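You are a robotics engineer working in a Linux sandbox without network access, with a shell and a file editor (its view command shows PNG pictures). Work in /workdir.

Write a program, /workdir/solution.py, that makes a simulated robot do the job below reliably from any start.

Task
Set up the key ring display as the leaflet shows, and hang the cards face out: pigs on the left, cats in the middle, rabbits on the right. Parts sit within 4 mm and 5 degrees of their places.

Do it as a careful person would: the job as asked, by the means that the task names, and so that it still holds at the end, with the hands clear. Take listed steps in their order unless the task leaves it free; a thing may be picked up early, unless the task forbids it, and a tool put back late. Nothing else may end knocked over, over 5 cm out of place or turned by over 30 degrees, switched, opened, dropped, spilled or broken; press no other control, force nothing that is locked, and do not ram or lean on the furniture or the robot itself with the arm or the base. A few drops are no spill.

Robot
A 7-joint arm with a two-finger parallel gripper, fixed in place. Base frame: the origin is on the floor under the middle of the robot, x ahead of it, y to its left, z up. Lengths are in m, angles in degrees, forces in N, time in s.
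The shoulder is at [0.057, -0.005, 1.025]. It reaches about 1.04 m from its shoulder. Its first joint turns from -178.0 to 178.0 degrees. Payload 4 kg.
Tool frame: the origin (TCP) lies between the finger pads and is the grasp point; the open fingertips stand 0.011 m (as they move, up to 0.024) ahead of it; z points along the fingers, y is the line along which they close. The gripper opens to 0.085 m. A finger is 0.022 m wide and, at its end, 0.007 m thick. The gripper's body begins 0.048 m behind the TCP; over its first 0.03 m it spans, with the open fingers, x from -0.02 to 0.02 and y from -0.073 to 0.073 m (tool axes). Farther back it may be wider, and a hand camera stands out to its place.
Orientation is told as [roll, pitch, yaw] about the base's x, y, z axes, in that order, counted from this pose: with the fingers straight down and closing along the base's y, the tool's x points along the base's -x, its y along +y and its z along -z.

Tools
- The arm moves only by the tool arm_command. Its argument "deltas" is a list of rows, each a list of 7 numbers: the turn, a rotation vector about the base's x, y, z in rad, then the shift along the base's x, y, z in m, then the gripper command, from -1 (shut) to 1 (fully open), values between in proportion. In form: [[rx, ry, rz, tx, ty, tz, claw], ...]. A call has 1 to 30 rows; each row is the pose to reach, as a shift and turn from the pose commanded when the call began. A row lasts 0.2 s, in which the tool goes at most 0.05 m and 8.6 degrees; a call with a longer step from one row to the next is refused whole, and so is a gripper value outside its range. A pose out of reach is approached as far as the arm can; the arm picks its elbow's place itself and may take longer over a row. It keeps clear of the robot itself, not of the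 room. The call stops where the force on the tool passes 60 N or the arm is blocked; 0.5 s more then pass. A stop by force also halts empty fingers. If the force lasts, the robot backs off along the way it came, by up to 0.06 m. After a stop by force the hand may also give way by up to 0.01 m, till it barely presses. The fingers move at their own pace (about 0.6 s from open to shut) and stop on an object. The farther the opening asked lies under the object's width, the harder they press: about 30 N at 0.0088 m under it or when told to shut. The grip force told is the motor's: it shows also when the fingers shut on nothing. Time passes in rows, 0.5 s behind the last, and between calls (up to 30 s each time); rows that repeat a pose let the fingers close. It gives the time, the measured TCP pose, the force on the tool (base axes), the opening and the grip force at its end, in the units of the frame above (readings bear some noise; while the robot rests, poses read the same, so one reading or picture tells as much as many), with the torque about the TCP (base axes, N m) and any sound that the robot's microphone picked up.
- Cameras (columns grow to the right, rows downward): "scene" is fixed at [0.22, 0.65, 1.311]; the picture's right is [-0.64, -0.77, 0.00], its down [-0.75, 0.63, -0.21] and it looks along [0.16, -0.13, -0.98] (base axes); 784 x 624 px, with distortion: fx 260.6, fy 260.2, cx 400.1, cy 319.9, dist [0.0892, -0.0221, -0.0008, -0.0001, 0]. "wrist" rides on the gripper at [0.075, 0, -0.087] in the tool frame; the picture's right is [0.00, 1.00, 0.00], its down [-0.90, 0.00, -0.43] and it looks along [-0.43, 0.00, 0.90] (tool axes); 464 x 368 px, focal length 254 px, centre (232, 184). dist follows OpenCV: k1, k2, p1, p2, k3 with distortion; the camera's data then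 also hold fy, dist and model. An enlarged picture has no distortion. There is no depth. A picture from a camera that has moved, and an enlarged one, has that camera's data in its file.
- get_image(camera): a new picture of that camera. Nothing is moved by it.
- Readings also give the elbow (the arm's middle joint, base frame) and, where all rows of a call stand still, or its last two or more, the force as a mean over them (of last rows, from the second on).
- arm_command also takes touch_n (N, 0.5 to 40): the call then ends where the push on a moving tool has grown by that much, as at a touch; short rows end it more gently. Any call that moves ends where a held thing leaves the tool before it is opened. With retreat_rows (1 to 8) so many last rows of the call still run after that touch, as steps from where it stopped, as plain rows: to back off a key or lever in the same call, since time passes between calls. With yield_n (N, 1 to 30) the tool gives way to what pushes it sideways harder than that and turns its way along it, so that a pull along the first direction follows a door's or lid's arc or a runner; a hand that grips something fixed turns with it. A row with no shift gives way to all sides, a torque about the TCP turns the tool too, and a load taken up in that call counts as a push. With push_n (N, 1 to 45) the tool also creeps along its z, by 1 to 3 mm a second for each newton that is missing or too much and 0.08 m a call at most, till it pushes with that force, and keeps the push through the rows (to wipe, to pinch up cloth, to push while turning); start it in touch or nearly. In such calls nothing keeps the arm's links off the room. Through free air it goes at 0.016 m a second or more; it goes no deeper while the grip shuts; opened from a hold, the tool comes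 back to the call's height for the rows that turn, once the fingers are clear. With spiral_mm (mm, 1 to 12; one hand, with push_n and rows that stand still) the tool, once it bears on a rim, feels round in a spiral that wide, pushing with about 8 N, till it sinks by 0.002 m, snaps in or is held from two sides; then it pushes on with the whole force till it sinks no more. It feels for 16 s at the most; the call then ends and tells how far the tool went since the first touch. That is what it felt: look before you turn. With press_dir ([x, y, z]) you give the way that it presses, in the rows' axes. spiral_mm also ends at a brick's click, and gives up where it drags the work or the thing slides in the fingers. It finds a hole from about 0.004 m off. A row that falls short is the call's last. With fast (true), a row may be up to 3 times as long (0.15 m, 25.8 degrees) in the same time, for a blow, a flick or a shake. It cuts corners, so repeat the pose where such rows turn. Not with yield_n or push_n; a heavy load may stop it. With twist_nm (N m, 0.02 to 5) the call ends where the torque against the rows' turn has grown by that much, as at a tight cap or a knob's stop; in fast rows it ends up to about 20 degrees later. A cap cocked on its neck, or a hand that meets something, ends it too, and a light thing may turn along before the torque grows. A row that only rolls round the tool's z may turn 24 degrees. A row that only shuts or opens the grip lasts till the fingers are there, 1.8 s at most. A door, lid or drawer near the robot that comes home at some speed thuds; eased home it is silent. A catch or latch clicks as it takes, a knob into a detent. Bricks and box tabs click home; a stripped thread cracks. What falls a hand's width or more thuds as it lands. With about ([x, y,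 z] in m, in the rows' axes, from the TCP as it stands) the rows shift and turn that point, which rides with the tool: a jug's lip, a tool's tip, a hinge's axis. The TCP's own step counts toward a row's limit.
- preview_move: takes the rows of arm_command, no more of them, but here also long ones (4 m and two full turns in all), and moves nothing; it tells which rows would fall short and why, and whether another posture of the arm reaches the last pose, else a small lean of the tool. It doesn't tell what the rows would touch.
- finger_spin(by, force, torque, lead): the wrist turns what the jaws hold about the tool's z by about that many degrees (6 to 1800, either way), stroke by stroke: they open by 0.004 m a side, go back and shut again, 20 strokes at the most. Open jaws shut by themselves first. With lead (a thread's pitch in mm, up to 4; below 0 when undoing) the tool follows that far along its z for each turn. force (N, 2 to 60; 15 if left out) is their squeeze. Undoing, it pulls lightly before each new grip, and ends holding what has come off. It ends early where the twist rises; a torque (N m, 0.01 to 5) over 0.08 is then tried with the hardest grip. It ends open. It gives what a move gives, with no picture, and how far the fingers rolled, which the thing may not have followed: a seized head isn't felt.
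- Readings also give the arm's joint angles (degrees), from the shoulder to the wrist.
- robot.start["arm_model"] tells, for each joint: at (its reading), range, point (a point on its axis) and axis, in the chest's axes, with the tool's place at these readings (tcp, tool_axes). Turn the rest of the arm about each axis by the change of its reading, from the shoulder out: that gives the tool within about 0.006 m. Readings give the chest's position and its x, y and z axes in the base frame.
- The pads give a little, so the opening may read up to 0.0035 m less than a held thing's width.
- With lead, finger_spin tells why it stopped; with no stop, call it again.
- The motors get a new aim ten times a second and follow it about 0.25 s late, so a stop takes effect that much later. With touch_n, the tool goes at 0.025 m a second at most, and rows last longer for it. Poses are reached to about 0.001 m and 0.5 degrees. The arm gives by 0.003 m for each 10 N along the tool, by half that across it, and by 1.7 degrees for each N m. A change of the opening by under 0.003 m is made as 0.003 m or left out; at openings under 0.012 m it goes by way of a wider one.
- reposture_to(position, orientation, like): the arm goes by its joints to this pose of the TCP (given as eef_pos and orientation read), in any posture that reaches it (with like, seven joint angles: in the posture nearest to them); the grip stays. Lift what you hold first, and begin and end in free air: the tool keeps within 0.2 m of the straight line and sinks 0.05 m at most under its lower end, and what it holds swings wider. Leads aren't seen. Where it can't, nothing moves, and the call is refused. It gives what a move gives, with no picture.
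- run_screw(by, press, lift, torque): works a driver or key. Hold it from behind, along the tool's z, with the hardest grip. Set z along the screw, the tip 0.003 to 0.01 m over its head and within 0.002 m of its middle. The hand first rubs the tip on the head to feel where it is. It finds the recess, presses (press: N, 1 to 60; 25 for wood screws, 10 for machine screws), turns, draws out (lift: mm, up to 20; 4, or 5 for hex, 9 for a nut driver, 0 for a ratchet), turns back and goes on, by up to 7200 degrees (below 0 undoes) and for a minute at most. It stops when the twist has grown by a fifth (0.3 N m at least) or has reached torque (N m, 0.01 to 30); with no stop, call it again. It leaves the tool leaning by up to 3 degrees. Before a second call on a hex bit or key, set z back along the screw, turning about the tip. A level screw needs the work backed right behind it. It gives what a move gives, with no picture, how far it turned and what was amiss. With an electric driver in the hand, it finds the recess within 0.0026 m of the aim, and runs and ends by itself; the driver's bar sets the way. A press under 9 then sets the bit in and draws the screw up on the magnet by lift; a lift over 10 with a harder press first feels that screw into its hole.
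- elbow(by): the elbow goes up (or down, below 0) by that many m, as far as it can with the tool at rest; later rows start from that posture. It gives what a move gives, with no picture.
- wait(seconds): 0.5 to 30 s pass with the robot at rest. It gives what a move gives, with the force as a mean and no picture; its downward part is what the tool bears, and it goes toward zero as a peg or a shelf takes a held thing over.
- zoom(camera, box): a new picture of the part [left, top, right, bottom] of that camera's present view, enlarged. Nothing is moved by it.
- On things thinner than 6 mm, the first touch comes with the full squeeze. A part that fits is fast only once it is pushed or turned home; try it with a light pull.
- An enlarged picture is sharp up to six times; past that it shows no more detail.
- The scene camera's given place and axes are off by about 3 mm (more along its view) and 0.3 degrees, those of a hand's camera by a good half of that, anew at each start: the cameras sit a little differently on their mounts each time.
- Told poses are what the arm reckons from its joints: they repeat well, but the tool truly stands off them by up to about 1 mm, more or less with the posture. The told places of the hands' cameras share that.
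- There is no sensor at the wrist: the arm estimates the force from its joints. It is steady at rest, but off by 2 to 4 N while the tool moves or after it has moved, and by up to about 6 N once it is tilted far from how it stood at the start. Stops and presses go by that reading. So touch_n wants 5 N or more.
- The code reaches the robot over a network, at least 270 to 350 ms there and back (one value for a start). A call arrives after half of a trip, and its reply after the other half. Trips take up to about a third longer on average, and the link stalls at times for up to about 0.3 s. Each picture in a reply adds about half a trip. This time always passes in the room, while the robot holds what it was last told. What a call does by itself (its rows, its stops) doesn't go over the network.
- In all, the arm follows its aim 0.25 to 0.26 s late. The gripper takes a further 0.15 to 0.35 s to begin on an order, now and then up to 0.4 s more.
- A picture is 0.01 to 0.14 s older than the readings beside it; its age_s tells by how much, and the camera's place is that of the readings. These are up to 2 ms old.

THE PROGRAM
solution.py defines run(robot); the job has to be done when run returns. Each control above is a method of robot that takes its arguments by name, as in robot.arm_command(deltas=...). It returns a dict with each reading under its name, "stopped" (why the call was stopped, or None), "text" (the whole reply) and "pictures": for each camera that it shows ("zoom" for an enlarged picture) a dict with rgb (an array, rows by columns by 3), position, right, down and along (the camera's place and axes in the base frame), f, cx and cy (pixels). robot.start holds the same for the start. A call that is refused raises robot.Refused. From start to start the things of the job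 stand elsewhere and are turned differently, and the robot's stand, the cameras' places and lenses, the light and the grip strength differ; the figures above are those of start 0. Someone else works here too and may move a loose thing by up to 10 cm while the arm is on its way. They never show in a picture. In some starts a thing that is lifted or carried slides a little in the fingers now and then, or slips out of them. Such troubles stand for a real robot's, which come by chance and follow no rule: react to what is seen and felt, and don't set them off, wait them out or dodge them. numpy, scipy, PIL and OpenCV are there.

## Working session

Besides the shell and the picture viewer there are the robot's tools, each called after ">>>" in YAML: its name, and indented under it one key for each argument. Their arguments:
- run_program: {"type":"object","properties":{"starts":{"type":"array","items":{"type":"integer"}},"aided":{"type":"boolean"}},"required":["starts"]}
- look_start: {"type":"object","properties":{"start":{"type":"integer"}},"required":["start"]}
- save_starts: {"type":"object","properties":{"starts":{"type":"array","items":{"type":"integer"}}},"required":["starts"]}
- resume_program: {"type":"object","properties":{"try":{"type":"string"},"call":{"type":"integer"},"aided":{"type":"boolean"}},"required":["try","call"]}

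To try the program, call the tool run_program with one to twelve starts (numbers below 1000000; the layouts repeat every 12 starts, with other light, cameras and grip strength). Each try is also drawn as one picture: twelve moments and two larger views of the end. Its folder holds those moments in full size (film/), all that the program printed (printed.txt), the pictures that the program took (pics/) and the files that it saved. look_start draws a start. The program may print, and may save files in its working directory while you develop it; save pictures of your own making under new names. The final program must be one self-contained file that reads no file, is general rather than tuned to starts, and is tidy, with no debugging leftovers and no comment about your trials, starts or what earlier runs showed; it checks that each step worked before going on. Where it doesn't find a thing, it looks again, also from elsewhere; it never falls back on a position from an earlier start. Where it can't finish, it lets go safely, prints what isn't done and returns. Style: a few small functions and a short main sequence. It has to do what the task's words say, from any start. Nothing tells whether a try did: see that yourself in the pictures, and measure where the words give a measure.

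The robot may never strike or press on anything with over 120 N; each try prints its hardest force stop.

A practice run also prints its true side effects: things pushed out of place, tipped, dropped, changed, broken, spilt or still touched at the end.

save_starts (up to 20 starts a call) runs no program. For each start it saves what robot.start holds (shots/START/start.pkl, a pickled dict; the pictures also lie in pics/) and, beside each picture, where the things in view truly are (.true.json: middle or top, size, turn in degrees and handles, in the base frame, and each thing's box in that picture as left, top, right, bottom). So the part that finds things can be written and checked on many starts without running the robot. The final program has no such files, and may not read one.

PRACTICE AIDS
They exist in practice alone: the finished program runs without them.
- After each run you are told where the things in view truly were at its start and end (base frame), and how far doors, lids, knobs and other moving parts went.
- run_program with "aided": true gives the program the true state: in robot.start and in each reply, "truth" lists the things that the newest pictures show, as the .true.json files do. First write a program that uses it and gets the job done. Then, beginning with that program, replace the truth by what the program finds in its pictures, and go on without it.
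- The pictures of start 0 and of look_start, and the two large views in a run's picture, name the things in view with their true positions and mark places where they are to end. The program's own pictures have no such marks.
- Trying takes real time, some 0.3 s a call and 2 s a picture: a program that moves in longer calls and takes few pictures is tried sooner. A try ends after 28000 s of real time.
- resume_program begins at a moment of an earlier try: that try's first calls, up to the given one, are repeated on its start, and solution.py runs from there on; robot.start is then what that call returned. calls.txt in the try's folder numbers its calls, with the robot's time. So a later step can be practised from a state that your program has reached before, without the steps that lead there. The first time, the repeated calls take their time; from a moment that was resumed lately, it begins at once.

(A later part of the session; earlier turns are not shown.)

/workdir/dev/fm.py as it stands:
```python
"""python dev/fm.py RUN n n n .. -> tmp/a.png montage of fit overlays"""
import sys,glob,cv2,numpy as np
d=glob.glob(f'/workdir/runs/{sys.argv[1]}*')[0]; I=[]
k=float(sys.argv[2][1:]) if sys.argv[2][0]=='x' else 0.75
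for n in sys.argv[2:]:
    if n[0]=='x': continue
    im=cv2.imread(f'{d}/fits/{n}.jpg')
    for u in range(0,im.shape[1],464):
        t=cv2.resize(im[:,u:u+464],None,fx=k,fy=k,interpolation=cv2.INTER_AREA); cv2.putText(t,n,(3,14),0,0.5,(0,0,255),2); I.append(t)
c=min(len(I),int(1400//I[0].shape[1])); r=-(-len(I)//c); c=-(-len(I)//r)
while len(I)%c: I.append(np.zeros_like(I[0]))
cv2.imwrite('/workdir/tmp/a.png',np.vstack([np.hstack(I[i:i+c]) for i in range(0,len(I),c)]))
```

```bash
cd /workdir && export OMP_NUM_THREADS=1 OPENBLAS_NUM_THREADS=1; python dev/fm.py 073_start49 123 129 131 133 134 140 142 145 152; sed -n '/^def edge_misses/,$p' src/f_vision.py
```

```text
def edge_misses(shape, T, view, reach):
    """For the edges in sight: middles, directions across them in the picture, how far off the picture's nearest
    edge within reach (m) is, in pixels and in reaches, how strong that edge is, and their lengths in pixels."""
    shown = showing(shape, apply(inv(T), view.eye[None]))[0] & view.sees(shape, T, shape.edges[:, 0])
    middles, extents = apply(T, shape.edges[shown, 0]), shape.edges[shown, 1] @ T[:3, :3].T
    pixels = view.pixels(middles)
    along = (view.pixels(middles + extents / 10) - pixels) * 10
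    across, reach = unit(along[:, ::-1] * [1, -1]), max(reach * view.f / norm(view.eye - origin(T)), 1.2)
    if not shown.any():
        return middles, across, *np.zeros((4, 0))
    offsets = np.arange(-np.ceil(1.5 * reach) - 1, np.ceil(1.5 * reach) + 1.1, 0.5)
    grid = np.float32(pixels[:, None] + across[:, None] * offsets[:, None])
    profile = sum(cv2.remap(view.rgb, grid + np.float32(k * unit(along)[:, None]), None, cv2.INTER_LINEAR,
                            borderMode=cv2.BORDER_REPLICATE) for k in (-1.5, 0, 1.5)) / 3
    slope = norm(profile[:, 2:] - profile[:, :-2], axis=2)
    strength = 1 - 1 / (1 + (slope / (profile[:, 1:-1].mean(2) + 40) / 0.03) ** 2)
    before, here, after = slope[:, :-2], slope[:, 1:-1], slope[:, 2:]
    peaks = (here >= before) * (here > after) * strength[:, 1:-1]
    pick = np.arange(len(peaks)), (peaks * here ** 0.5 * np.exp(-(offsets[2:-2] / reach) ** 2)).argmax(1)
    fine = 0.25 * (after - before)[pick] / np.maximum((2 * here - before - after)[pick], 1e-6)
    off = offsets[2:-2][pick[1]] + np.clip(fine, -0.5, 0.5)
    return middles, across, off, off / reach, peaks[pick], norm(along, axis=1)


def refine(shape, T, prior, views, spread, axes=np.eye(3)):
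    """T moved onto the edges in the views, and held near prior as far as spread says. Each 10 mm of edge is
    trusted to half a pixel and 0.12 mm."""
    for reach in np.array([1.5, 1, 0.7, 0.5, 0.4, 0.4]) * MM:
        from_prior = (step_between(prior, T).reshape(2, 3) @ axes).ravel()
        rows, misses = [np.diag(1 / spread)], [-from_prior / spread]
        for view in views:
            middles, across, off, share, strength, length = edge_misses(shape, T, view, reach)
            moved = apply(nudged(T, np.eye(6) * 1e-5, axes) @ inv(T), middles)
            slopes = ((view.pixels(moved) - view.pixels(middles)) * across).sum(2).T / 1e-5
            per_mm = view.f * MM / norm(middles - view.eye, axis=1)
            weight = np.sqrt(strength * length / per_mm / 10 / (1 + (share / 0.4) ** 2)) / np.hypot(0.5, 0.12 * per_mm)
            rows.append(slopes * weight[:, None])
            misses.append(off * weight)
        T = nudged(T, np.linalg.lstsq(np.concatenate(rows), np.concatenate(misses), rcond=None)[0], axes)
    return T


def agreement(kind, T, views):
    """The shares of the edges and of the colour in sight that the views bear out, and how much is in sight."""
    shape, edges, colours = kind.shape, np.array([0, 1e-6]), np.array([0, 1e-10])
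    middles, areas = np.swapaxes(shape.spots[(shape.colours == kind.colour) & telling(shape, T[None])[0]], 0, 1)
    for view in views:
        _, _, _, share, strength, length = edge_misses(shape, T, view, 0.6 * MM)
        edges += length @ (strength * np.exp(-share ** 2)), length.sum()
        seen = np.maximum((unit(apply(inv(T), view.eye[None]) - middles) * areas).sum(1), 0) * view.sees(shape, T, middles)
        colours += seen @ (view.map(kind.colour).take(view.project(T[None], middles)[1][0]) > 0), seen.sum()
    return np.array([edges[0] / edges[1], colours[0] / colours[1], colours[1] / (norm(areas, axis=1).sum() + 1e-8)])


def darkness(view, poses, outline, outward):
    """For each pose: how much darker the view is just within an outline (in mm) than just outside it."""
    inside, outside = (view.features[2].take(view.project(poses, (outline + s * outward) * MM)[1]) for s in (-0.7, 0.7))
    return np.minimum(outside - inside, 0.6).mean(1)


def leeway(tilt, yaw, across, up):
    """A spread: degrees about the level axes and the upright one, mm along them."""
    return np.concatenate([np.radians([tilt, tilt, yaw]), np.array([across, across, up]) * MM])


def slack(kind, mm):
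    """The spread within which no corner of a thing on the bench moves by much more than so many mm."""
    angle = np.degrees(mm * MM / norm(kind.shape.edges[:, 0], axis=1).max())
    return leeway(angle, 1.5 * angle, mm, mm / 2)


def best_fit(kind, starts, views, spread, axes=np.eye(3), searching=True):
    """The pose near one of the starts that matches the views best, and how far they bear it out."""
    starts = np.reshape(starts, (-1, 4, 4))
    found, score = climb(kind.shape, starts, views, spread, axes) if searching else (starts, np.zeros(len(starts)))
    found = np.array([refine(kind.shape, found[k], starts[k], views, spread, axes) for k in np.argsort(-score)[:4]])
    best = found[match(kind.shape, found, views, 0.5 * MM).argmax()]
    shares = agreement(kind, best, views)
    FITLOG(kind, starts[0], best, views, shares, (shares > kind.least).all(), axes)
    return best, shares


def slid(kind, T, views):
    """T, or a pose along the length of a long thing that matches clearly better: its long edges fit there as well."""
    sizes = norm(kind.shape.boxes[0, :3, :3], axis=0)
    if sizes.max() < 0.1:
        return T
    slides = np.arange(-50, 51) * 2 * MM
    poses = T @ shift(slides[:, None] * np.eye(3)[sizes.argmax()])
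    scores = match(kind.shape, poses, views, MM)
    return T if scores.max() < 1.03 * scores[np.abs(slides) < 5 * MM].max() else poses[scores.argmax()]


def fit(kind, starts, views, spread):
    """The best fit, or None if the views don't show such a thing there."""
    best, shares = best_fit(kind, starts, views, spread)
    if (better := slid(kind, best, views) if kind.lies else best) is not best:
        best, shares = best_fit(kind, better, views, spread)
    return best if (shares > kind.least).all() else None


def track(thing, kind, views, spreads, axes=np.eye(3), enough=0.78):
    """Set a thing's pose by these views: on the nearest edges, or within the first spread, unless a wider one
    matches clearly better. Gives how far its farthest corner has moved."""
    before, fits = thing.corners, []
    for count, spread in zip((1, 4, 5, 8), (spreads[0], *spreads)):
        starts = nudged(thing.pose, rng.normal(size=(count, 6)) * (spread - spreads[0]) * 0.7, axes)
        found, (edges, colour, _) = best_fit(kind, starts, views, spread, axes, count > 1)
        if edges > min(kind.least[0], 0.42) and colour > kind.least[1] - 0.38:
            fits.append((edges - min(0.4 * (1 - edges), 0.12) * (spread is not spreads[0]), found))
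        if fits and max(fits, key=itemgetter(0))[0] > (enough if count > 1 else max(enough, 0.8)):
            break
    if not fits:
        raise Trouble(f"the {kind.shape.name} is not where it was thought to be")
    thing.pose = max(fits, key=itemgetter(0))[1]
    return norm(thing.corners - before, axis=1).max()


def settled(kind, T):
    """T, set exactly upright or flat where that moves no part of a thing of this kind by much."""
    axes = T[:3, 2:3].T if len(kind.same) > 1 else T[:3, :3].T
    up = max(np.concatenate([axes, -axes]), key=lambda axis: axis[2])
    flat = nudged(T, np.append(np.cross(up, Z), np.zeros(3)))
    moved = norm(Thing(kind, flat).corners - Thing(kind, T).corners, axis=1).max()
    return T if kind in CARDS or moved > 3.5 * MM else flat


def in_sight(thing, views):
    """The thing's kind without what is hidden of it, so that no fit gains by drawing it out of its place."""
    shape = copy.copy(thing.kind.shape)
    edges, spots = (np.any([view.sees(shape, thing.pose, rows[:, 0]) for view in views], 0)
                    for rows in (shape.edges, shape.spots))
    lengths = norm(shape.edges[:, 1], axis=1)
    if lengths @ edges < min(0.2, 0.12 * lengths.sum()):
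        raise Hidden(f"the {shape.name} is hidden")
    shape.edges, shape.rounded = shape.edges[edges], shape.rounded[edges]
    if spots.any():
        shape.spots, shape.colours = shape.spots[spots], shape.colours[spots]
    return replace(thing.kind, shape=shape)


def refit(thing, views, mm):
    """Track a thing that stands or lies within about so many mm of where it was."""
    wide, thing.pose = slack(thing.kind, mm), settled(thing.kind, thing.pose)
    steady = thing.kind not in CARDS and np.abs(thing.pose[2, :3]).max() > 0.9999
    close = np.minimum(wide, leeway(0.3, 90, 99, 0.7) if steady else leeway(3, 90, 99, 99))
    return track(thing, in_sight(thing, views), views, [close, *(np.minimum(k * wide, leeway(6, 90, 99, 99)) for k in (2, 4))])
```

View /workdir/tmp/a.png

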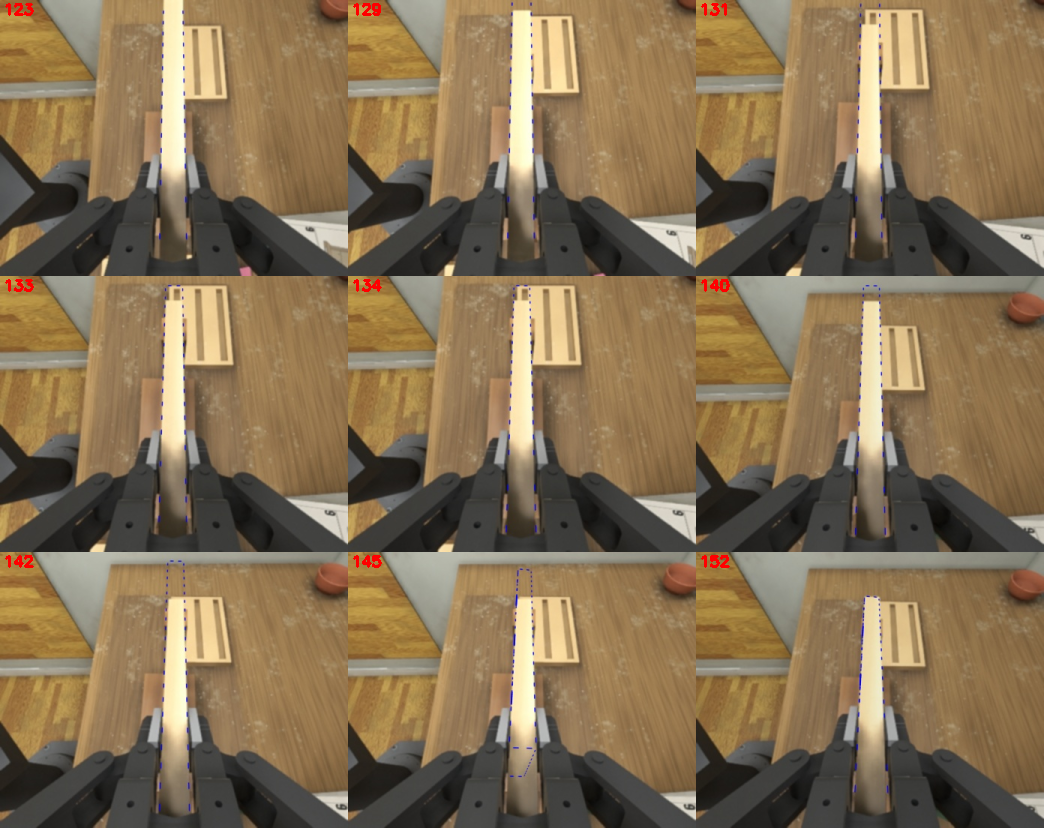

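```bash
cd /workdir && grep -v "fit#" runs/073_start52/log.txt | grep -v -E "release left|insert 0.0 -> True|grasp -> True|arm_command [0-9]+ F.*STOP in row|push left" | awk '$1>=380' | cut -c1-165 | head -150
```

```text
380 654s arm_command 13 F [0.5 -1.2 6.1] w20.4 
383 659s carry_out step8 peg
383 663s pick peg[208 -63 31] x[1 0 0] z[0 0 1] grip8@[1 0 16] z[0.7 0 -0.7] x[-0.7 0 -0.7] 
397 682s put step8 peg[-64 44 103] x[1 0 0] z[0 -1 0.2] 
416 714s PEGS [-7.4 87] 81
416 714s carry_out step9 peg
416 717s pick peg[263 -62 31] x[1 0 0] z[0 0 1] grip8@[1 0 16] z[0.7 0 -0.7] x[-0.7 0 -0.7] 
429 735s put step9 peg[-2 43 103] x[1 0 0] z[0 -1 0.2] 
447 764s PEGS [-7.4 87] 81 [-7 87] 81
447 764s carry_out step10 peg
447 765s pick peg[208 -117 31] x[1 0 0] z[0 0 1] grip8@[1 0 16] z[0.7 0 -0.7] x[-0.7 0 -0.7] 
458 780s put step10 peg[60 42 103] x[1 0 0] z[0 -1 0.2] 
476 810s PEGS [-7.4 87] 81 [-7 87] 81 [-6.7 86] 83
476 810s carry_out step11 pink card
476 811s pick pink card[433 78 3] x[-1 0 0] z[0 -1 0] grip76@[-8 -1 0] z[0.3 1 0] x[-1 0.3 0] 
488 831s TROUBLE Slipped('a thing slipped out of the fingers') ['carry_out', 'lay_out_cards', 'fetch', 'bring', 'pick', 'line', 'follow', 'rows', 'note']
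490 834s PEGS [-7.4 87] 81 [-7 87] 81 [-6.7 86] 83
490 834s look_over
538 909s recall 
544 935s examine pink card[437 80 4] x[-1 0 0] z[0 -1 -0.1] -> pink card[435 79 2] x[-1 0 0] z[0 -1 0] ERR [0.8 0 0.9]
544 935s missing [] undone [11, 12, 13, 14, 15, 16, 17, 18, 19]
545 937s PEGS [-7.4 87] 81 [-7 87] 81 [-6.7 86] 83
545 937s carry_out step11 pink card
545 939s pick pink card[435 79 2] x[-1 0 0] z[0 -1 0] grip76@[-8 -1 0] z[0.3 1 0] x[-1 0.3 0] 
555 955s put rest pink card[-175 -104 1] x[0 -1 0] z[1 0 0] 
561 984s put rest pink card[-175 -104 1] x[0 -1 0] z[1 0 0] 
568 996s inspect pink card[-175 -104 1] x[0 -1 0] z[1 0 0] 
571 1001s pick yellow card[364 172 1] x[1 0 0] z[0 1 -0.2] grip46@[0 3 10] z[0 0.9 0.5] x[0 -0.5 0.9] 
584 1018s put rest yellow card[0 -104 36] x[0 -1 0] z[0.3 0 -1] 
592 1040s arm_command 4 F [3.4 0.7 5.3] w45.9 
593 1043s inspect yellow card[-26 -104 0] x[0 -1 0] z[1 0 0] 
596 1049s pick blue card[330 -24 17] x[1 -0.2 0.1] z[-0.2 -0.9 0.3] grip46@[0 4 20] z[0 -0.9 -0.5] x[0 -0.5 0.9] 
607 1066s put rest blue card[-350 -104 36] x[0 -1 0] z[0.3 0 1] 
615 1102s arm_command 4 F [3.7 2.3 5.2] w45.9 
616 1104s inspect blue card[-324 -104 0] x[0 -1 0] z[1 0 0] 
620 1111s free step13 blue card[60 39 75] x[1 0 0] z[0 -0.1 1]
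620 1113s shove blue card[242 132 18] x[1 0.2 -0.1] z[0.2 -0.9 0.3]
635 1143s examine blue card[210 135 18] x[1 0.2 -0.1] z[0.2 -0.9 0.3] -> blue card[242 130 20] x[1 0.2 -0.1] z[0.2 -0.9 0.4] ERR [0.4 -1.9 1.1]
635 1144s free step13 blue card[60 39 75] x[1 0 0] z[0 -0.1 1]
635 1145s shove blue card[242 130 20] x[1 0.2 -0.1] z[0.2 -0.9 0.4]
639 1154s arm_command 19 F [-1.8 -0.3 7.4] w0.0 
648 1176s examine blue card[226 139 20] x[1 0.2 -0.1] z[0.2 -0.9 0.4] -> blue card[237 136 18] x[1 0.2 -0.1] z[0.2 -0.9 0.3] ERR [0.6 -0.3 -0.2]
648 1177s free step13 blue card[60 39 75] x[1 0 0] z[0 -0.1 1]
648 1179s shove blue card[237 136 18] x[1 0.2 -0.1] z[0.2 -0.9 0.3]
659 1218s examine blue card[141 144 18] x[1 0.2 -0.1] z[0.2 -0.9 0.3] -> GONE ERR [-93.6 8.5 -0.2]
659 1218s TROUBLE Trouble('the blue card has gone astray') ['carry_out', 'lay_out_cards', 'fetch', 'free', 'shove']
660 1221s PEGS [-7.4 87] 81 [-7 87] 81 [-6.7 86] 83
660 1221s look_over
708 1304s recall 
715 1331s examine blue card[236 135 16] x[1 0.2 -0.1] z[0.2 -0.9 0.3] -> blue card[235 135 18] x[1 0.2 -0.1] z[0.2 -0.9 0.3] ERR [1.1 -0.5 0.2]
715 1331s missing [] undone [11, 12, 13, 14, 15, 16, 17, 18, 19]
716 1333s PEGS [-7.4 87] 81 [-7 87] 81 [-6.7 86] 83
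716 1333s carry_out step11 pink card
716 1335s pick blue card[235 135 18] x[1 0.2 -0.1] z[0.2 -0.9 0.3] grip46@[0 1 -22] z[0 -0.9 -0.5] x[0 -0.5 0.9] 
728 1354s put rest blue card[100 -78 12] x[0 -1 0] z[-1 0 -0.2] 
731 1372s REFUSED reposture_to it found no way there; nothing moved
738 1388s inspect blue card[100 -78 12] x[0 -1 0] z[-1 0 -0.2] 
741 1394s pick blue card[100 -78 12] x[0 -1 0] z[-1 0 -0.2] grip46@[0 2 -20] z[0 -0.5 0.9] x[0 0.9 0.5] 
752 1408s put rest blue card[75 -78 36] x[0 1 0] z[-0.3 0 -1] 
753 1410s REFUSED reposture_to it found no way there; nothing moved
759 1425s arm_command 9 F [2.4 0.4 0.4] w53.3 THUD
759 1425s inspect blue card[101 -78 0] x[0 1 0] z[-1 0 0] 
762 1431s pick pink card[295 108 45] x[1 0 0] z[0 -0.1 1] grip46@[0 -3 20] z[0 0.7 -0.7] x[0 0.7 0.7] 
775 1447s put step11 pink card[-63 41 74] x[1 0 0] z[0 -0.1 1] 
804 1495s PEGS [-7.4 86] 83 [-7 87] 81 [-6.7 86] 83
804 1495s carry_out step12 yellow card
804 1495s pick yellow card[215 37 43] x[1 0 0] z[0 -0.1 1] grip46@[0 -9 20] z[0 0.3 -1] x[0 -1 -0.3] 
817 1513s put step12 yellow card[-1 40 75] x[1 0 0] z[0 -0.1 1] 
845 1546s PEGS [-8.1 86] 83 [-7.8 86] 83 [-6.7 86] 83
845 1546s carry_out step13 blue card
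845 1549s pick blue card[-320 -105 2] x[0 -1 0] z[1 0 0] grip46@[0 -8 6] z[0 0.5 -0.9] x[0 -0.9 -0.5] 
858 1569s put step13 blue card[60 39 75] x[1 0 0] z[0 -0.1 1] 
858 1570s REFUSED reposture_to it found no way there; nothing moved
859 1573s REFUSED reposture_to it found no way there; nothing moved
889 1607s PEGS [-8.1 86] 84 [-7.8 86] 83 [-7.4 86] 84
889 1607s carry_out step14 peg
889 1609s pick peg[319 -116 32] x[1 0 0] z[0 0 1] grip8@[1 0 16] z[0.7 0 -0.7] x[-0.7 0 -0.7] 
902 1624s put step14 peg[-64 44 188] x[1 0 0] z[0 -1 0.2] 
936 1674s PEGS [-8.1 86] 85 [-7.8 86] 85 [-7.4 86] 85 [-7.4 170] 83
936 1674s carry_out step15 peg
936 1676s pick peg[264 -116 32] x[1 0 0] z[0 0 1] grip8@[1 0 16] z[0.7 0 -0.7] x[-0.7 0 -0.7] 
950 1692s put step15 peg[-1 42 189] x[1 0 0] z[0 -1 0.2] 
952 1695s reposture_to 0 F [0.2 0.2 0.6] w0.0 STOP thing left the tool; the commanded 
952 1695s TROUBLE Slipped('a thing slipped out of the fingers') ['carry_out', 'fetch', 'bring', 'put', 'travel', 'reach', '<genexpr>', 'reposture', 'note']
953 1697s PEGS [-8.1 86] 85 [-7.8 86] 85 [-7.4 86] 85 [-7.4 170] 83
953 1697s look_over
1009 1786s recall 
1009 1790s inspect yellow card[-30 -104 2] x[0 -1 0] z[1 0 0] 
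1016 1810s examine peg[223 -98 22] x[0.2 -1 0] z[-1 -0.2 0] -> peg[221 -99 25] x[-0.2 1 0] z[1 0.2 0] ERR [0.1 -0.8 0]
1016 1810s missing [] undone [15, 16, 17, 18, 19]
1027 1823s PEGS [-8.1 86] 85 [-7.8 86] 85 [-7.4 86] 85 [-7.4 170] 83
1027 1823s carry_out step15 peg
1027 1824s pick peg[318 -64 32] x[1 0 0] z[0 0 1] grip8@[1 0 16] z[0.5 0 -0.9] x[-0.9 0 -0.5] 
1039 1837s put step15 peg[-2 43 188] x[1 0 0] z[0 -1 0.2] 
1067 1878s PEGS [-8.9 85] 86 [-7.8 86] 85 [-8.1 86] 85 [-7.4 170] 83 [-7.8 170] 83
1067 1878s carry_out step16 peg
1067 1878s pick peg[221 -99 25] x[-0.2 1 0] z[1 0.2 0] grip8@[-1 0 17] z[-1 0 -0.3] x[-0.3 0 1] 
1078 1894s put step16 peg[61 41 186] x[1 0 0] z[0 -1 0.2] 
1090 1913s arm_command 4 F [2.5 0.7 0.9] w5.9 THUD
1096 1919s TROUBLE Trouble('a peg is not in its hole') ['carry_out', 'fetch', 'bring', 'put', 'check_seat', 'gauge']
1098 1921s PEGS [-9.5 85] 86 [-8.5 86] 85 [-8.1 86] 85 [-7.4 170] 83 [-7.8 170] 83
1098 1921s look_over
1152 1990s recall 
1152 1996s inspect peg[61 42 185] x[1 0 0] z[0 -1 0.1] 
1154 2000s missing [] undone [16, 17, 18, 19]
1161 2007s PEGS [-9.5 85] 86 [-8.5 86] 85 [-8.1 86] 85 [-7.4 170] 83 [-7.8 170] 83
1161 2007s carry_out step16 peg
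1161 2007s free step16 peg[60 41 188] x[1 0 0] z[0 -1 0.2]
1161 2007s shove peg[49 48 184] x[0 -1 0.1] z[-1 0 0]
1161 2007s TROUBLE Trouble("the peg can't be reached") ['carry_out', 'fetch', 'free']
1162 2009s PEGS [-9.5 85] 86 [-8.5 86] 85 [-8.1 86] 85 [-7.4 170] 83 [-7.8 170] 83
1162 2009s look_over
1221 2079s recall 
1221 2084s inspect yellow card[-30 -104 2] x[0 -1 0] z[1 0 0] 
1225 2096s inspect peg[49 48 184] x[0 -1 0.1] z[-1 0 0] 
1238 2115s examine peg[38 21 183] x[0 -1 0] z[-1 0 -0.1] -> GONE ERR [39.5 -21.6 -3.1]
1245 2129s examine peg[31 13 31] x[-0.7 0.8 0] z[0.8 0.7 0] -> peg[31 12 35] x[-0.6 0.8 0] z[0.8 0.6 0] ERR [1.5 -1.1 0.7]
1245 2129s missing [] undone [16, 17, 18, 19]
1251 2136s PEGS [-9.5 85] 86 [-8.5 86] 85 [-8.1 86] 85 [-7.4 170] 83 [-7.8 170] 83
1251 2136s carry_out step16 peg
1251 2136s free step16 peg[61 42 188] x[1 0 0] z[0 -1 0.2]
1251 2136s shove peg[31 12 35] x[-0.6 0.8 0] z[0.8 0.6 0]
1264 2166s examine peg[23 -14 35] x[-0.6 0.8 0] z[0.8 0.6 0] -> peg[34 8 35] x[0.5 -0.9 0] z[-0.9 -0.5 0] ERR [0.1 -0.8 -0.1]
1264 2166s free step16 peg[61 42 188] x[1 0 0] z[0 -1 0.2]
1264 2167s shove peg[34 8 35] x[0.5 -0.9 0] z[-0.9 -0.5 0]
1275 2189s examine peg[25 -9 35] x[0.5 -0.9 0] z[-0.9 -0.5 0] -> GONE ERR [-7.8 -17.1 -0.1]
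1275 2189s TROUBLE Trouble('the peg has gone astray') ['carry_out', 'fetch', 'free', 'shove']
1276 2191s PEGS [-9.5 85] 86 [-8.5 85] 85 [-8.1 86] 85 [-7.4 170] 83 [-7.8 170] 83
1276 2191s look_over
1341 2308s recall 
1341 2313s inspect yellow card[-30 -104 2] x[0 -1 0] z[1 0 0] 
1353 2345s examine peg[34 9 31] x[0.5 -0.9 0] z[-0.9 -0.5 0] -> peg[33 8 34] x[-0.5 0.9 0] z[0.9 0.5 0] ERR [0.7 -0.1 -0.3]
1353 2345s missing [] undone [16, 17, 18, 19]
1359 2353s PEGS [-9.5 85] 86 [-8.5 85] 85 [-8.1 86] 85 [-7.4 170] 83 [-7.8 170] 83
1359 2353s carry_out step16 peg
1359 2353s free step16 peg[61 42 188] x[1 0 0] z[0 -1 0.2]
1359 2353s shove peg[33 8 34] x[-0.5 0.9 0] z[0.9 0.5 0]
1370 2379s examine peg[36 6 34] x[-0.5 0.9 0] z[0.9 0.5 0] -> peg[34 11 33] x[-0.5 0.8 0.3] z[0.9 0.5 0] ERR [0 0.6 -1.6]
1370 2379s free step16 peg[61 42 188] x[1 0 0] z[0 -1 0.2]
1370 2379s shove peg[34 11 33] x[-0.5 0.8 0.3] z[0.9 0.5 0]
1370 2379s TROUBLE Trouble("the peg can't be reached") ['carry_out', 'fetch', 'free']
1370 2379s END t 2998.5
```

View /workdir/runs/073_start52/film.png

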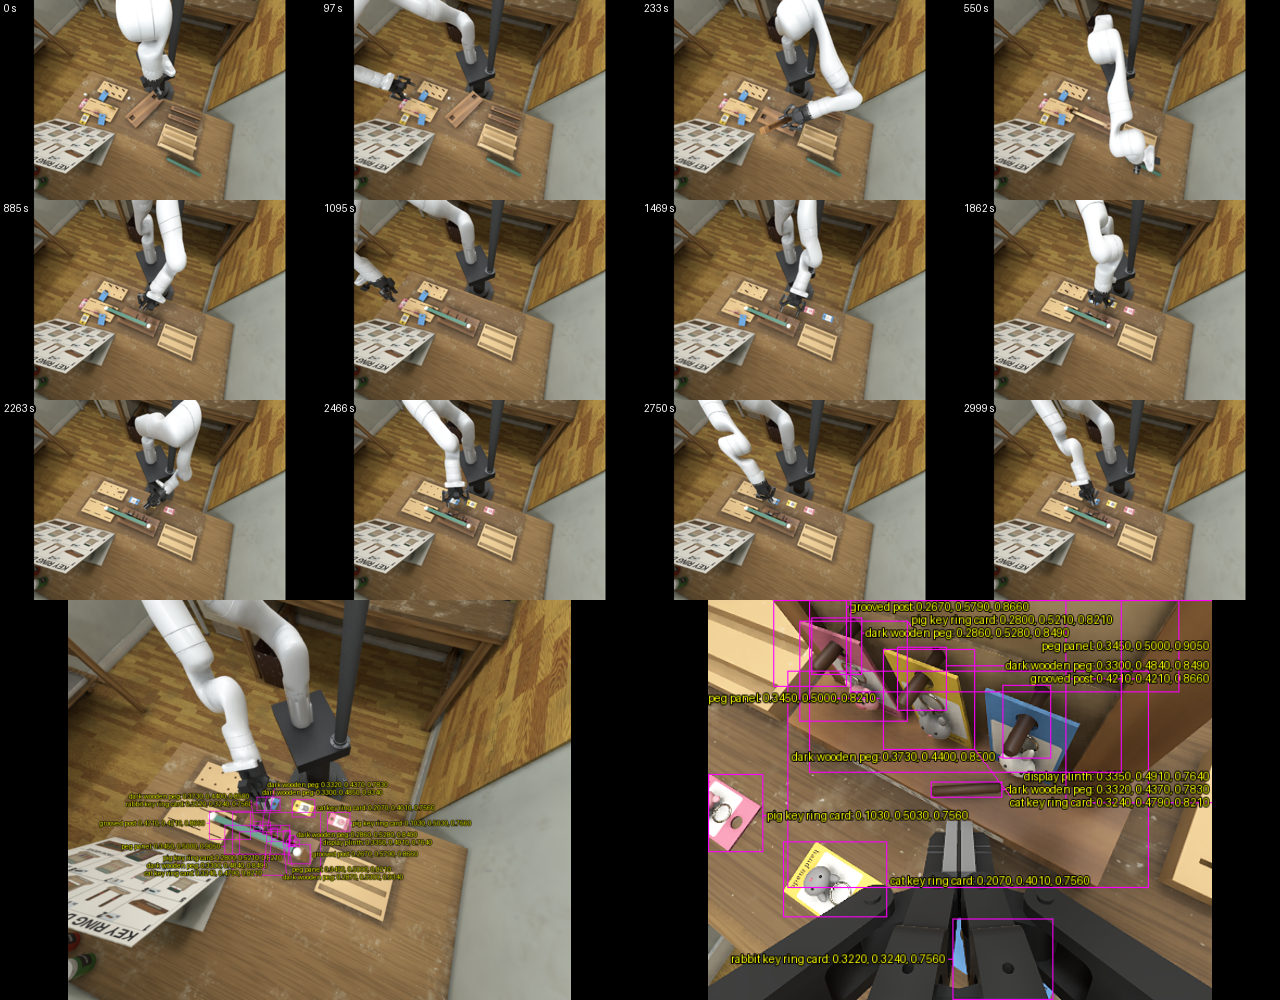

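```bash
cd /workdir && awk '($1>=620 && $1<=627) || ($1>=636 && $1<=641) || ($1>=649 && $1<=653)|| ($1>=1086 && $1<=1095) || ($1>=1252 && $1<=1258) || ($1>=1265 && $1<=1270)' runs/073_start52/moves.txt | cut -c1-175; awk '($1>=1067 && $1<=1096)' runs/073_start52/log.txt | cut -c1-140
```

```text
621 arm 4 dt6.4 [0. 0. 0.] [ 29.7 581.4 832.7] [ -3.8  29.4 -44.8] q [ 92  44  21  95 118 -48 -77] F [ 1.4  0.  -0.6] w0.0 
622 rep 0 dt4.4  [ 213.2  577.7 1109.3] [-38.5  18.6 -99. ] q [  74   42   45   55  111 -105 -137] F [0.2 1.5 1.1] w0.0 
623 rep 0 dt2.7  [443.9 583.6 931. ] [ -32.3   12.  -144.4] q [  65   54   49   65  106  -77 -152] F [2.  1.1 1.1] w0.0 
624 rep 0 dt2.1  [553.3 402.2 850.2] [  -4.5    7.2 -141.1] q [  61   58   55   69  126  -71 -147] F [1.  1.5 2. ] w0.0 
625 arm 2 dt1.3 [  7.7  -3.2 -17.8] [560.8 399.3 832.1] [  -4.5    7.1 -141.1] q [  60   60   54   69  125  -70 -146] F [1.4 0.3 2. ] w0.0 
626 arm 19 dt4.7 [  2.5   6.6 -54.1] [563.5 405.7 786.7] [  -4.2    6.8 -141.1] q [  60   64   52   69  123  -66 -146] F [2.  2.5 2.3] w0.0 stopped in row 19: the force on the
627 arm 5 dt1.8 [-0.2  0.2 -8.7] [563.3 405.  786.6] [  -4.8    7.3 -141.7] q [  59   63   52   70  122  -66 -145] F [2.  2.1 2.5] w0.0 stopped in row 4: the force on the tool
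636 arm 4 dt6.8 [0. 0. 0.] [521.8 431.3 943.5] [ -5.8   5.8 -26.5] q [  50   60   36   32  148 -101  -58] F [-0.2  0.5  2.1] w0.0 
637 rep 0 dt2.3  [566.3 395.3 863.6] [ -8.8   2.1 -54.9] q [ 45  65  33  34 149 -94 -82] F [0.3 0.6 1.6] w0.0 
638 arm 3 dt1.5 [ 10.9 -19.5 -20.3] [578.  376.  842.8] [ -9.3   1.9 -54.4] q [ 44  66  34  36 149 -92 -79] F [-1.6  1.4  2.9] w0.0 
639 arm 19 dt4.7 [ -8.2  -3.2 -53.9] [570.4 373.1 793.3] [ -9.    2.4 -54.9] q [ 45  67  34  44 148 -84 -76] F [-1.8 -0.3  7.4] w0.0 
640 arm 8 dt2.5 [-10.5  35.4   0. ] [558.9 408.2 789.3] [ -9.1   2.4 -54.8] q [ 47  70  34  39 147 -87 -81] F [0.9 0.6 1.5] w0.0 
641 arm 6 dt2.1 [ 7.7  2.9 49.3] [567.1 411.3 838.9] [ -9.    2.4 -54.9] q [ 46  69  35  31 146 -94 -83] F [-0.5 -0.1  1.4] w0.0 
649 arm 4 dt7.2 [0. 0. 0.] [553.5 381.1 880. ] [  -4.    11.4 -173.6] q [ 39  43   1  76   3  49 -34] F [ 0.5 -1.2 -0.3] w0.0 
650 rep 0 dt5.0  [583.2 394.7 832.4] [  -2.6    5.5 -105.4] q [34 56 -1 56 -5 66 42] F [ 0.   1.5 -0.1] w0.0 
651 arm 19 dt4.6 [ -0.6   5.6 -54.5] [584.  399.9 786.9] [  -2.6    5.5 -105.4] q [34 60  0 57 -6 61 43] F [1.6 0.5 1.9] w0.0 stopped in row 19: the force on the tool changed 
652 arm 5 dt1.7 [-1.4  0.4 -9. ] [583.  399.5 787.1] [  -2.9    5.7 -105.4] q [34 60 -1 57 -6 61 43] F [2.4 1.5 1.9] w0.0 stopped in row 4: the force on the tool changed by as
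653 arm 30 dt6.9 [-96.6 113.    0. ] [485.7 512.  774. ] [  -2.9    5.7 -105.1] q [48 61  0 57 -6 58 30] F [ 1.6 -1.2  5.6] w0.0 
1086 arm 2 dt1.6 [22.5 21.4 -6.2] [356.6 400.6 961.6] [43.9  2.6 34.5] q [  28   34    0   94  -47   70 -151] F [3.4 0.9 0.9] w7.8 
1088 arm 1 dt1.8 [ 4.   4.7 -1.1] [360.  406.5 960.4] [43.9  2.5 34.6] q [  29   34    0   92  -47   70 -151] F [2.4 0.  1.4] w7.8 
1089 arm 1 dt1.1 [ 0.8 -1.6 -0. ] [361.8 404.6 960.5] [43.4  2.3 35. ] q [  29   34    0   92  -47   70 -151] F [2.4 0.7 0.9] w7.8 
1090 arm 4 dt2.2 [0. 0. 0.] [361.8 404.7 960.4] [43.4  2.3 35. ] q [  29   34    0   92  -47   70 -151] F [2.5 0.7 0.9] w5.9 
1092 arm 4 dt2.3 [ 4.4  5.9 -1.7] [365.7 410.1 958.7] [43.9  2.5 34.5] q [  29   35    0   91  -47   70 -152] F [2.8 1.2 2. ] w5.9 
1094 arm 16 dt5.2 [ 36.2 -32.   48.4] [ 402.1  378.  1007.6] [43.8  2.5 34.5] q [  25   34    2   83  -44   80 -154] F [2.4 0.1 0.3] w15.2 
1252 arm 4 dt6.5 [0. 0. 0.] [284.6 433.4 922.7] [   2.2   36.4 -123.3] q [ 36  23 -41 126 -88 -24  82] F [0.2 1.  0.5] w0.0 
1253 rep 0 dt2.6  [272.4 430.8 877.1] [ -13.5   26.9 -156.4] q [ 45  27 -32 124 -96 -23  59] F [3.4 1.3 1.2] w0.0 
1254 rep 0 dt5.9  [266.2 419.9 838.5] [-20.3 -12.2  95.4] q [  65   30  -12  120 -118  -23  -37] F [1.1 0.  1.5] w0.0 
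1255 rep 0 dt3.1  [278.7 428.8 853.3] [ -6.2 -25.   42.5] q [  74   29    0  117 -129  -24  -79] F [3.1 0.6 2.5] w0.0 
1256 arm 19 dt4.9 [ 19.5  10.  -50. ] [296.2 438.5 807.3] [ -5.9 -25.4  41.9] q [  78   36    8  117 -121  -16  -88] F [1.8 0.7 2.6] w0.0 stopped in row 19: the force on the t
1257 arm 3 dt1.6 [ 2.   0.3 -4. ] [296.9 438.  807.2] [ -5.4 -25.2  42.2] q [  77   36    7  117 -121  -15  -87] F [0.8 2.  2.3] w0.0 stopped in row 3: the force on the tool c
1258 arm 11 dt3.1 [-48.2 -25.1   0. ] [249.1 411.7 798.1] [ -5.5 -25.2  42.2] q [  92   36   19  125 -114   -9 -101] F [ 1.5 -0.1  1.5] w0.0 
1265 arm 4 dt4.1 [0. 0. 0.] [279.1 391.  846.2] [ -16.1   33.4 -149.1] q [ 61  27  -1 140  -6 -23 -20] F [2.6 0.5 2.1] w0.0 
1266 rep 0 dt5.6  [292.3 411.4 828.9] [ 12.3 -21.6  33.8] q [  38   33  -28  124  -95  -13 -105] F [0.7 0.9 0. ] w0.0 
1267 rep 0 dt1.5  [300.3 411.5 853.4] [ 12.  -23.5  27.5] q [  40   29  -29  124 -101  -17 -107] F [0.1 0.8 0.2] w0.0 
1268 arm 19 dt4.7 [ 12.9  17.5 -50. ] [312.1 426.9 808.1] [ 11.7 -23.8  27.7] q [  43   37  -25  122  -78  -18 -128] F [-0.3  1.3  1.8] w0.0 stopped in row 19: the force on th
1269 arm 3 dt1.4 [ 1.1  2.1 -4.7] [312.1 427.4 808. ] [ 11.3 -23.4  27.9] q [  44   37  -24  122  -81  -17 -125] F [-0.1  1.   2.9] w0.0 stopped in row 3: the force on the too
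1270 arm 8 dt2.5 [-36.2 -10.2   0. ] [274.9 416.2 801.6] [ 11.3 -23.4  27.9] q [  44   37  -29  127  -72  -23 -139] F [ 1.9 -0.1  1.8] w0.0 
1067 1878s PEGS [-8.9 85] 86 [-7.8 86] 85 [-8.1 86] 85 [-7.4 170] 83 [-7.8 170] 83
1067 1878s carry_out step16 peg
1067 1878s pick peg[221 -99 25] x[-0.2 1 0] z[1 0.2 0] grip8@[-1 0 17] z[-1 0 -0.3] x[-0.3 0 1] 
1071 1885s fit#490 peg [0.89 0.78] [0 0.1 0] [0.4 -0.5 0.2] ERR [0.7 -0.9 0.2]
1073 1887s fit#491 peg [0.88 0.74] [0 0 0] [0.1 0 0.1] ERR [0.8 -0.8 0.4]
1076 1891s grasp -> True w7.8 g28
1078 1893s fit#492 peg [0.73 0.43] [0 -0.9 0] [-0.2 -0.1 0] ERR [0.4 -0.4 0.4]
1078 1893s fit#493 peg [0.73 0.43] [0 -0.9 0] [-0.1 -0.1 0] ERR [0.4 -0.4 0.4]
1078 1893s fit#494 peg [0.76 0.51] [-0.1 -3.2 -0.1] [-1.1 0 -2.2] ERR [-0.1 -0.6 0]
1078 1894s fit#495 peg [0.77 0.35] [-0.3 -8.5 -0.6] [-3.9 0.4 26] ERR [-17.7 -4.3 -15.1]
1078 1894s put step16 peg[61 41 186] x[1 0 0] z[0 -1 0.2] 
1080 1899s fit#496 peg [0.78 0.77] [-0.1 -0.5 -0.1] [0 0 0] ERR [1.2 -0.8 0.1]
1080 1900s fit#497 peg [0.74 0.79] [-0.1 -0.5 0] [0 0 0] ERR [1.1 -0.8 0.1]
1080 1900s fit#498 peg [0.76 0.7] [0 -2.6 0] [0.7 0.1 -0.3] ERR [0.3 0.5 -1]
1080 1900s fit#499 peg [0.79 0.75] [5 -15.1 -1.5] [0.6 0.2 28.2] ERR [-9.7 15.1 -14.6]
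1081 1901s fit#500 plinth [0.81 0.88] [0 0 0.1] [0.5 0.2 0.9] ERR [0.8 0.1 -0.1]
1085 1905s fit#501 panel [0.79 0] [0.2 -0.1 0.1] [0.2 0.6 0] ERR [0 -0.4 -0.2]
1085 1905s fit#502 panel [0.76 0] [0.5 -0.3 0.5] [0.3 1.7 -0.3] ERR [-0.7 0.5 -0.4]
1087 1907s fit#503 peg [0.79 0.69] [0 -0.2 0] [0 0 0] ERR [0.6 0.1 -0.1]
1087 1907s fit#504 peg [0.77 0.73] [0 -0.2 0] [0 0.1 0] ERR [0.6 0.1 -0.1]
1090 1913s arm_command 4 F [2.5 0.7 0.9] w5.9 THUD
1091 1914s fit#505 plinth [0.8 1] [-0.1 0 0] [0.3 0.3 0.1] ERR [0.8 0.4 0]
1093 1916s fit#506 plinth [0.81 1] [-0.1 0 0] [-0.4 -0.5 -0.1] ERR [0.8 -0.1 -0.1]
1093 1916s push left 8.8 yield -0.4
1093 1916s release left 8.8
1094 1917s insert 0.0 -> True 
1095 1918s fit#507 plinth [0.79 0.94] [0 0 0] [0.2 0.3 -0.3] ERR [0.5 0.4 -0.3]
1095 1918s fit#508 plinth [0.79 0.94] [0 0 0] [0.2 0.4 -0.3] ERR [0.5 0.5 -0.3]
1096 1919s fit#509 peg [0.1 3.7] [6.2 2.5 0.1] [0.7 -1.8 3.6] ERR [62.4 -4.4 -1.8]
1096 1919s TROUBLE Trouble('a peg is not in its hole') ['carry_out', 'fetch', 'bring', 'put', 'check_seat', 'gauge']
```

```bash
cd /workdir; for s in 46 55; do echo == $s; grep -v "fit#" runs/073_start$s/log.txt | grep -E "examine|TROUBLE|missing|rummage|reseat|shove|free|THUD|False|park" | cut -c1-175; done; echo == 47;  grep -v "fit#" runs/073_start47/log.txt | grep -B6 -A8 TROUBLE | cut -c1-170; for s in 45 47 54 56; do echo $s; grep -E "reseat" runs/073_start$s/log.txt | tr '\n' ';'; grep PEGS runs/073_start$s/log.txt | tail -1; done
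```

```text
== 46
26 70s examine header[-137 -100 26] x[-0.1 1 0] z[0 0 1] -> header[-139 -101 26] x[-0.1 1 0] z[0 0 1] 
30 81s examine pink card[348 -4 1] x[0 -1 0] z[1 0 0] -> pink card[348 -5 1] x[0 -1 0] z[1 0 0] ERR [-0.4 -0.3 0.2]
36 94s examine yellow card[154 10 1] x[-0.9 -0.5 0] z[0.5 -0.9 0] -> yellow card[154 9 0] x[-0.9 -0.5 0] z[0.5 -0.9 0] ERR [-0.2 -0.2 -0.3]
41 103s examine blue card[192 206 2] x[-1 0 0] z[0 1 -0.2] -> blue card[192 206 1] x[-1 0 0] z[0 1 -0.3] ERR [-0.5 -0.3 -0.2]
47 115s examine blue card[237 13 18] x[-1 0 0] z[0 1 0.3] -> blue card[238 12 17] x[-1 0 0] z[0 1 0.3] ERR [44.6 -190.6 15.6]
51 127s examine finial[152 -183 14] x[-0.3 0.9 0] z[0 0 1] -> GONE 
55 138s examine finial[293 -27 23] x[0.4 -0.9 0] z[0 0 1] -> finial[293 -28 22] x[0.5 -0.9 0] z[0 0 1] 
55 158s rummage 
75 192s missing ['finial'] undone [1, 2, 3, 4, 5, 6, 7, 8, 9, 10, 11, 12, 13, 14, 15, 16, 17, 18, 19]
75 193s park header[-139 -101 26] x[-0.1 1 0] z[0 0 1] 
100 229s park yellow card[154 9 0] x[-0.9 -0.5 0] z[0.5 -0.9 0] 
371 691s TROUBLE Trouble('a finial is not to be seen') ['carry_out', 'fetch']
410 774s examine finial[60 -195 0] x[-1 -0.1 0] z[-0.1 1 0.1] -> finial[60 -196 1] x[-0.9 -0.1 0.4] z[-0.1 1 0.1] 
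410 774s missing [] undone [7, 8, 9, 10, 11, 12, 13, 14, 15, 16, 17, 18, 19]
902 1564s reseat step8 peg
1139 1854s missing [] undone []
== 55
26 75s examine pink card[354 -26 17] x[0.9 -0.4 0.1] z[-0.4 -0.9 0.3] -> pink card[354 -26 18] x[0.9 -0.3 0.1] z[-0.4 -0.9 0.3] ERR [0.4 -0.4 0.7]
31 88s examine pink card[229 220 2] x[-1 0.1 0] z[0.1 1 -0.3] -> pink card[229 220 3] x[-1 0.1 0] z[0.1 1 -0.3] ERR [-0.3 -0.3 0.9]
37 101s examine yellow card[144 -17 1] x[-0.7 0.7 0] z[-0.7 -0.7 0] -> yellow card[145 -17 2] x[-0.7 0.7 0] z[-0.7 -0.7 0] ERR [-0.2 0.5 0.3]
42 112s examine yellow card[412 169 1] x[0.4 0.9 -0.2] z[-0.9 0.4 -0.1] -> yellow card[413 168 2] x[0.4 0.9 -0.2] z[-0.9 0.4 -0.1] ERR [-0.5 -0.3 0.2]
50 128s examine finial[90 -44 23] x[-1 -0.3 0] z[0 0 1] -> GONE 
55 141s examine finial[428 -33 23] x[-0.1 1 0] z[0 0 1] -> finial[428 -33 24] x[0.5 -0.9 0] z[0 0 1] 
55 156s rummage 
65 172s examine finial[-380 -216 -5] x[0.4 0.9 0] z[0.9 -0.4 0.1] -> GONE 
80 197s missing ['finial'] undone [1, 2, 3, 4, 5, 6, 7, 8, 9, 10, 11, 12, 13, 14, 15, 16, 17, 18, 19]
80 198s park yellow card[145 -17 2] x[-0.7 0.7 0] z[-0.7 -0.7 0] 
358 672s TROUBLE Trouble('a finial is not to be seen') ['carry_out', 'fetch']
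390 786s examine finial[72 -60 11] x[0.7 -0.7 0] z[-0.7 -0.7 0.1] -> finial[73 -59 10] x[0.3 -0.4 -0.8] z[-0.8 -0.7 0] 
390 786s missing [] undone [7, 8, 9, 10, 11, 12, 13, 14, 15, 16, 17, 18, 19]
523 999s TROUBLE Slipped('a thing slipped out of the fingers') ['carry_out', 'lay_out_cards', 'fetch', 'bring', 'pick', 'line', 'follow', 'rows', 'note']
576 1097s examine pink card[353 -32 19] x[0.9 -0.3 0.1] z[-0.3 -0.9 0.4] -> pink card[353 -32 19] x[0.9 -0.3 0.1] z[-0.3 -0.9 0.4] ERR [-0.2 0 0.3]
576 1097s missing [] undone [11, 12, 13, 14, 15, 16, 17, 18, 19]
617 1172s TROUBLE Slipped('a thing slipped out of the fingers') ['carry_out', 'lay_out_cards', 'fetch', 'bring', 'pick', 'line', 'follow', 'rows', 'note']
674 1269s rummage 
700 1299s missing ['pink card'] undone [11, 12, 13, 14, 15, 16, 17, 18, 19]
985 1716s TROUBLE Trouble('a pink card is not to be seen') ['carry_out', 'fetch']
1054 1816s examine pink card[353 -33 19] x[1 -0.2 0.1] z[-0.3 -0.9 0.4] -> pink card[354 -33 19] x[1 -0.2 0.1] z[-0.3 -0.9 0.4] ERR [0.4 -0.4 0.7]
1054 1816s missing [] undone [17, 18, 19]
1217 1996s insert 0.0 -> False 
1229 2009s insert 1.3 -> False 
1241 2022s insert -1.3 -> False 
1253 2035s insert 0.3 -> False 
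1265 2049s insert 2.6 -> False 
1277 2063s insert -2.6 -> False 
1278 2067s TROUBLE Trouble('the blue card did not go in') ['carry_out', 'fetch', 'bring', 'put']
1278 2067s park blue card[66 -19 168] x[1 0 0] z[0 -0.1 1]
1341 2173s missing [] undone [19]
1354 2185s reseat step10 peg
1362 2204s reseat step9 peg
1473 2369s TROUBLE Slipped('a thing slipped out of the fingers') ['carry_out', 'fetch', 'bring', 'put', 'travel', 'reach', '<genexpr>', 'reposture', 'note']
1551 2495s examine blue card[-150 -108 1] x[0.5 -0.9 0] z[0.9 0.5 0] -> blue card[-149 -108 2] x[0.5 -0.9 0] z[0.9 0.5 0] ERR [-213.1 -130 -64.2]
1551 2495s missing [] undone [19]
1564 2509s reseat step14 peg
1571 2522s reseat step8 peg
1578 2534s reseat step15 peg
1639 2612s reseat step10 peg
1708 2721s missing [] undone []
== 47
688 1086s insert 0.0 -> True 
701 1100s PEGS [-9.1 86] 85 [-8.5 86] 85 [-8.6 85] 86 [-8.5 170] 83 [-8.5 170] 83 [-7.8 171] 82
701 1100s carry_out step17 pink card
701 1101s pick pink card[448 91 0] x[-1 -0.2 0.2] z[0.1 -1 0] grip46@[0 -6 20] z[0 0.7 -0.7] x[0 0.7 0.7] 
712 1111s arm_command 7 F [-4 -2.6 4.3] w53.8 
713 1113s grasp -> False w41.3 g2
714 1116s TROUBLE Trouble('the pink card could not be taken') ['carry_out', 'fetch', 'bring', 'pick']
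716 1118s PEGS [-9.1 85] 86 [-8.5 86] 85 [-9.2 85] 86 [-8.5 170] 83 [-8.5 170] 83 [-7.8 170] 82
716 1118s look_over
777 1201s recall 
777 1208s missing [] undone [17, 18, 19]
785 1218s PEGS [-9.1 85] 86 [-8.5 86] 85 [-9.2 85] 86 [-8.5 170] 83 [-8.5 170] 83 [-7.8 170] 82
785 1218s carry_out step17 pink card
785 1218s pick pink card[449 91 -1] x[-1 -0.1 0.2] z[0.1 -1 0] grip46@[0 -4 6] z[0 0.9 -0.5] x[0 0.5 0.9] 
795 1235s arm_command 8 F [-2.7 -0.5 3.4] w53.1 STOP in row 8: the force on the tool chan 
45
593 1047s reseat step10 peg;775 1308s reseat step8 peg;885 1479s PEGS [-8.5 86] 85 [-9.8 85] 87 [-9.1 85] 86 [-9.3 170] 85 [-9.3 170] 83 [-8.5 170] 83
47
995 1517s reseat step14 peg;1004 1536s reseat step8 peg;1100 1687s reseat step10 peg;1110 1703s reseat step9 peg;1119 1716s PEGS [-8.5 86] 85 [-8.5 86] 85 [-9.9 86] 84 [-9.9 170] 85 [-9.9 170] 85 [-8.5 170] 85
54
1078 1790s reseat step8 peg;1087 1805s reseat step15 peg;1168 1908s reseat step16 peg;1181 1927s reseat step10 peg;1269 2033s reseat step8 peg;1354 2153s reseat step14 peg;1362 2167s PEGS [-10.5 85] 88 [-8 86] 85 [-7.8 170] 84 [-9.5 169] 86 [-8.4 170] 85
56
1192 1919s reseat step8 peg;1200 1933s reseat step10 peg;1288 2039s reseat step9 peg;1296 2051s PEGS [-7.8 86] 84 [-8.5 85] 85 [-8.6 170] 85 [-8.5 170] 85 [-8.5 170] 85
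```

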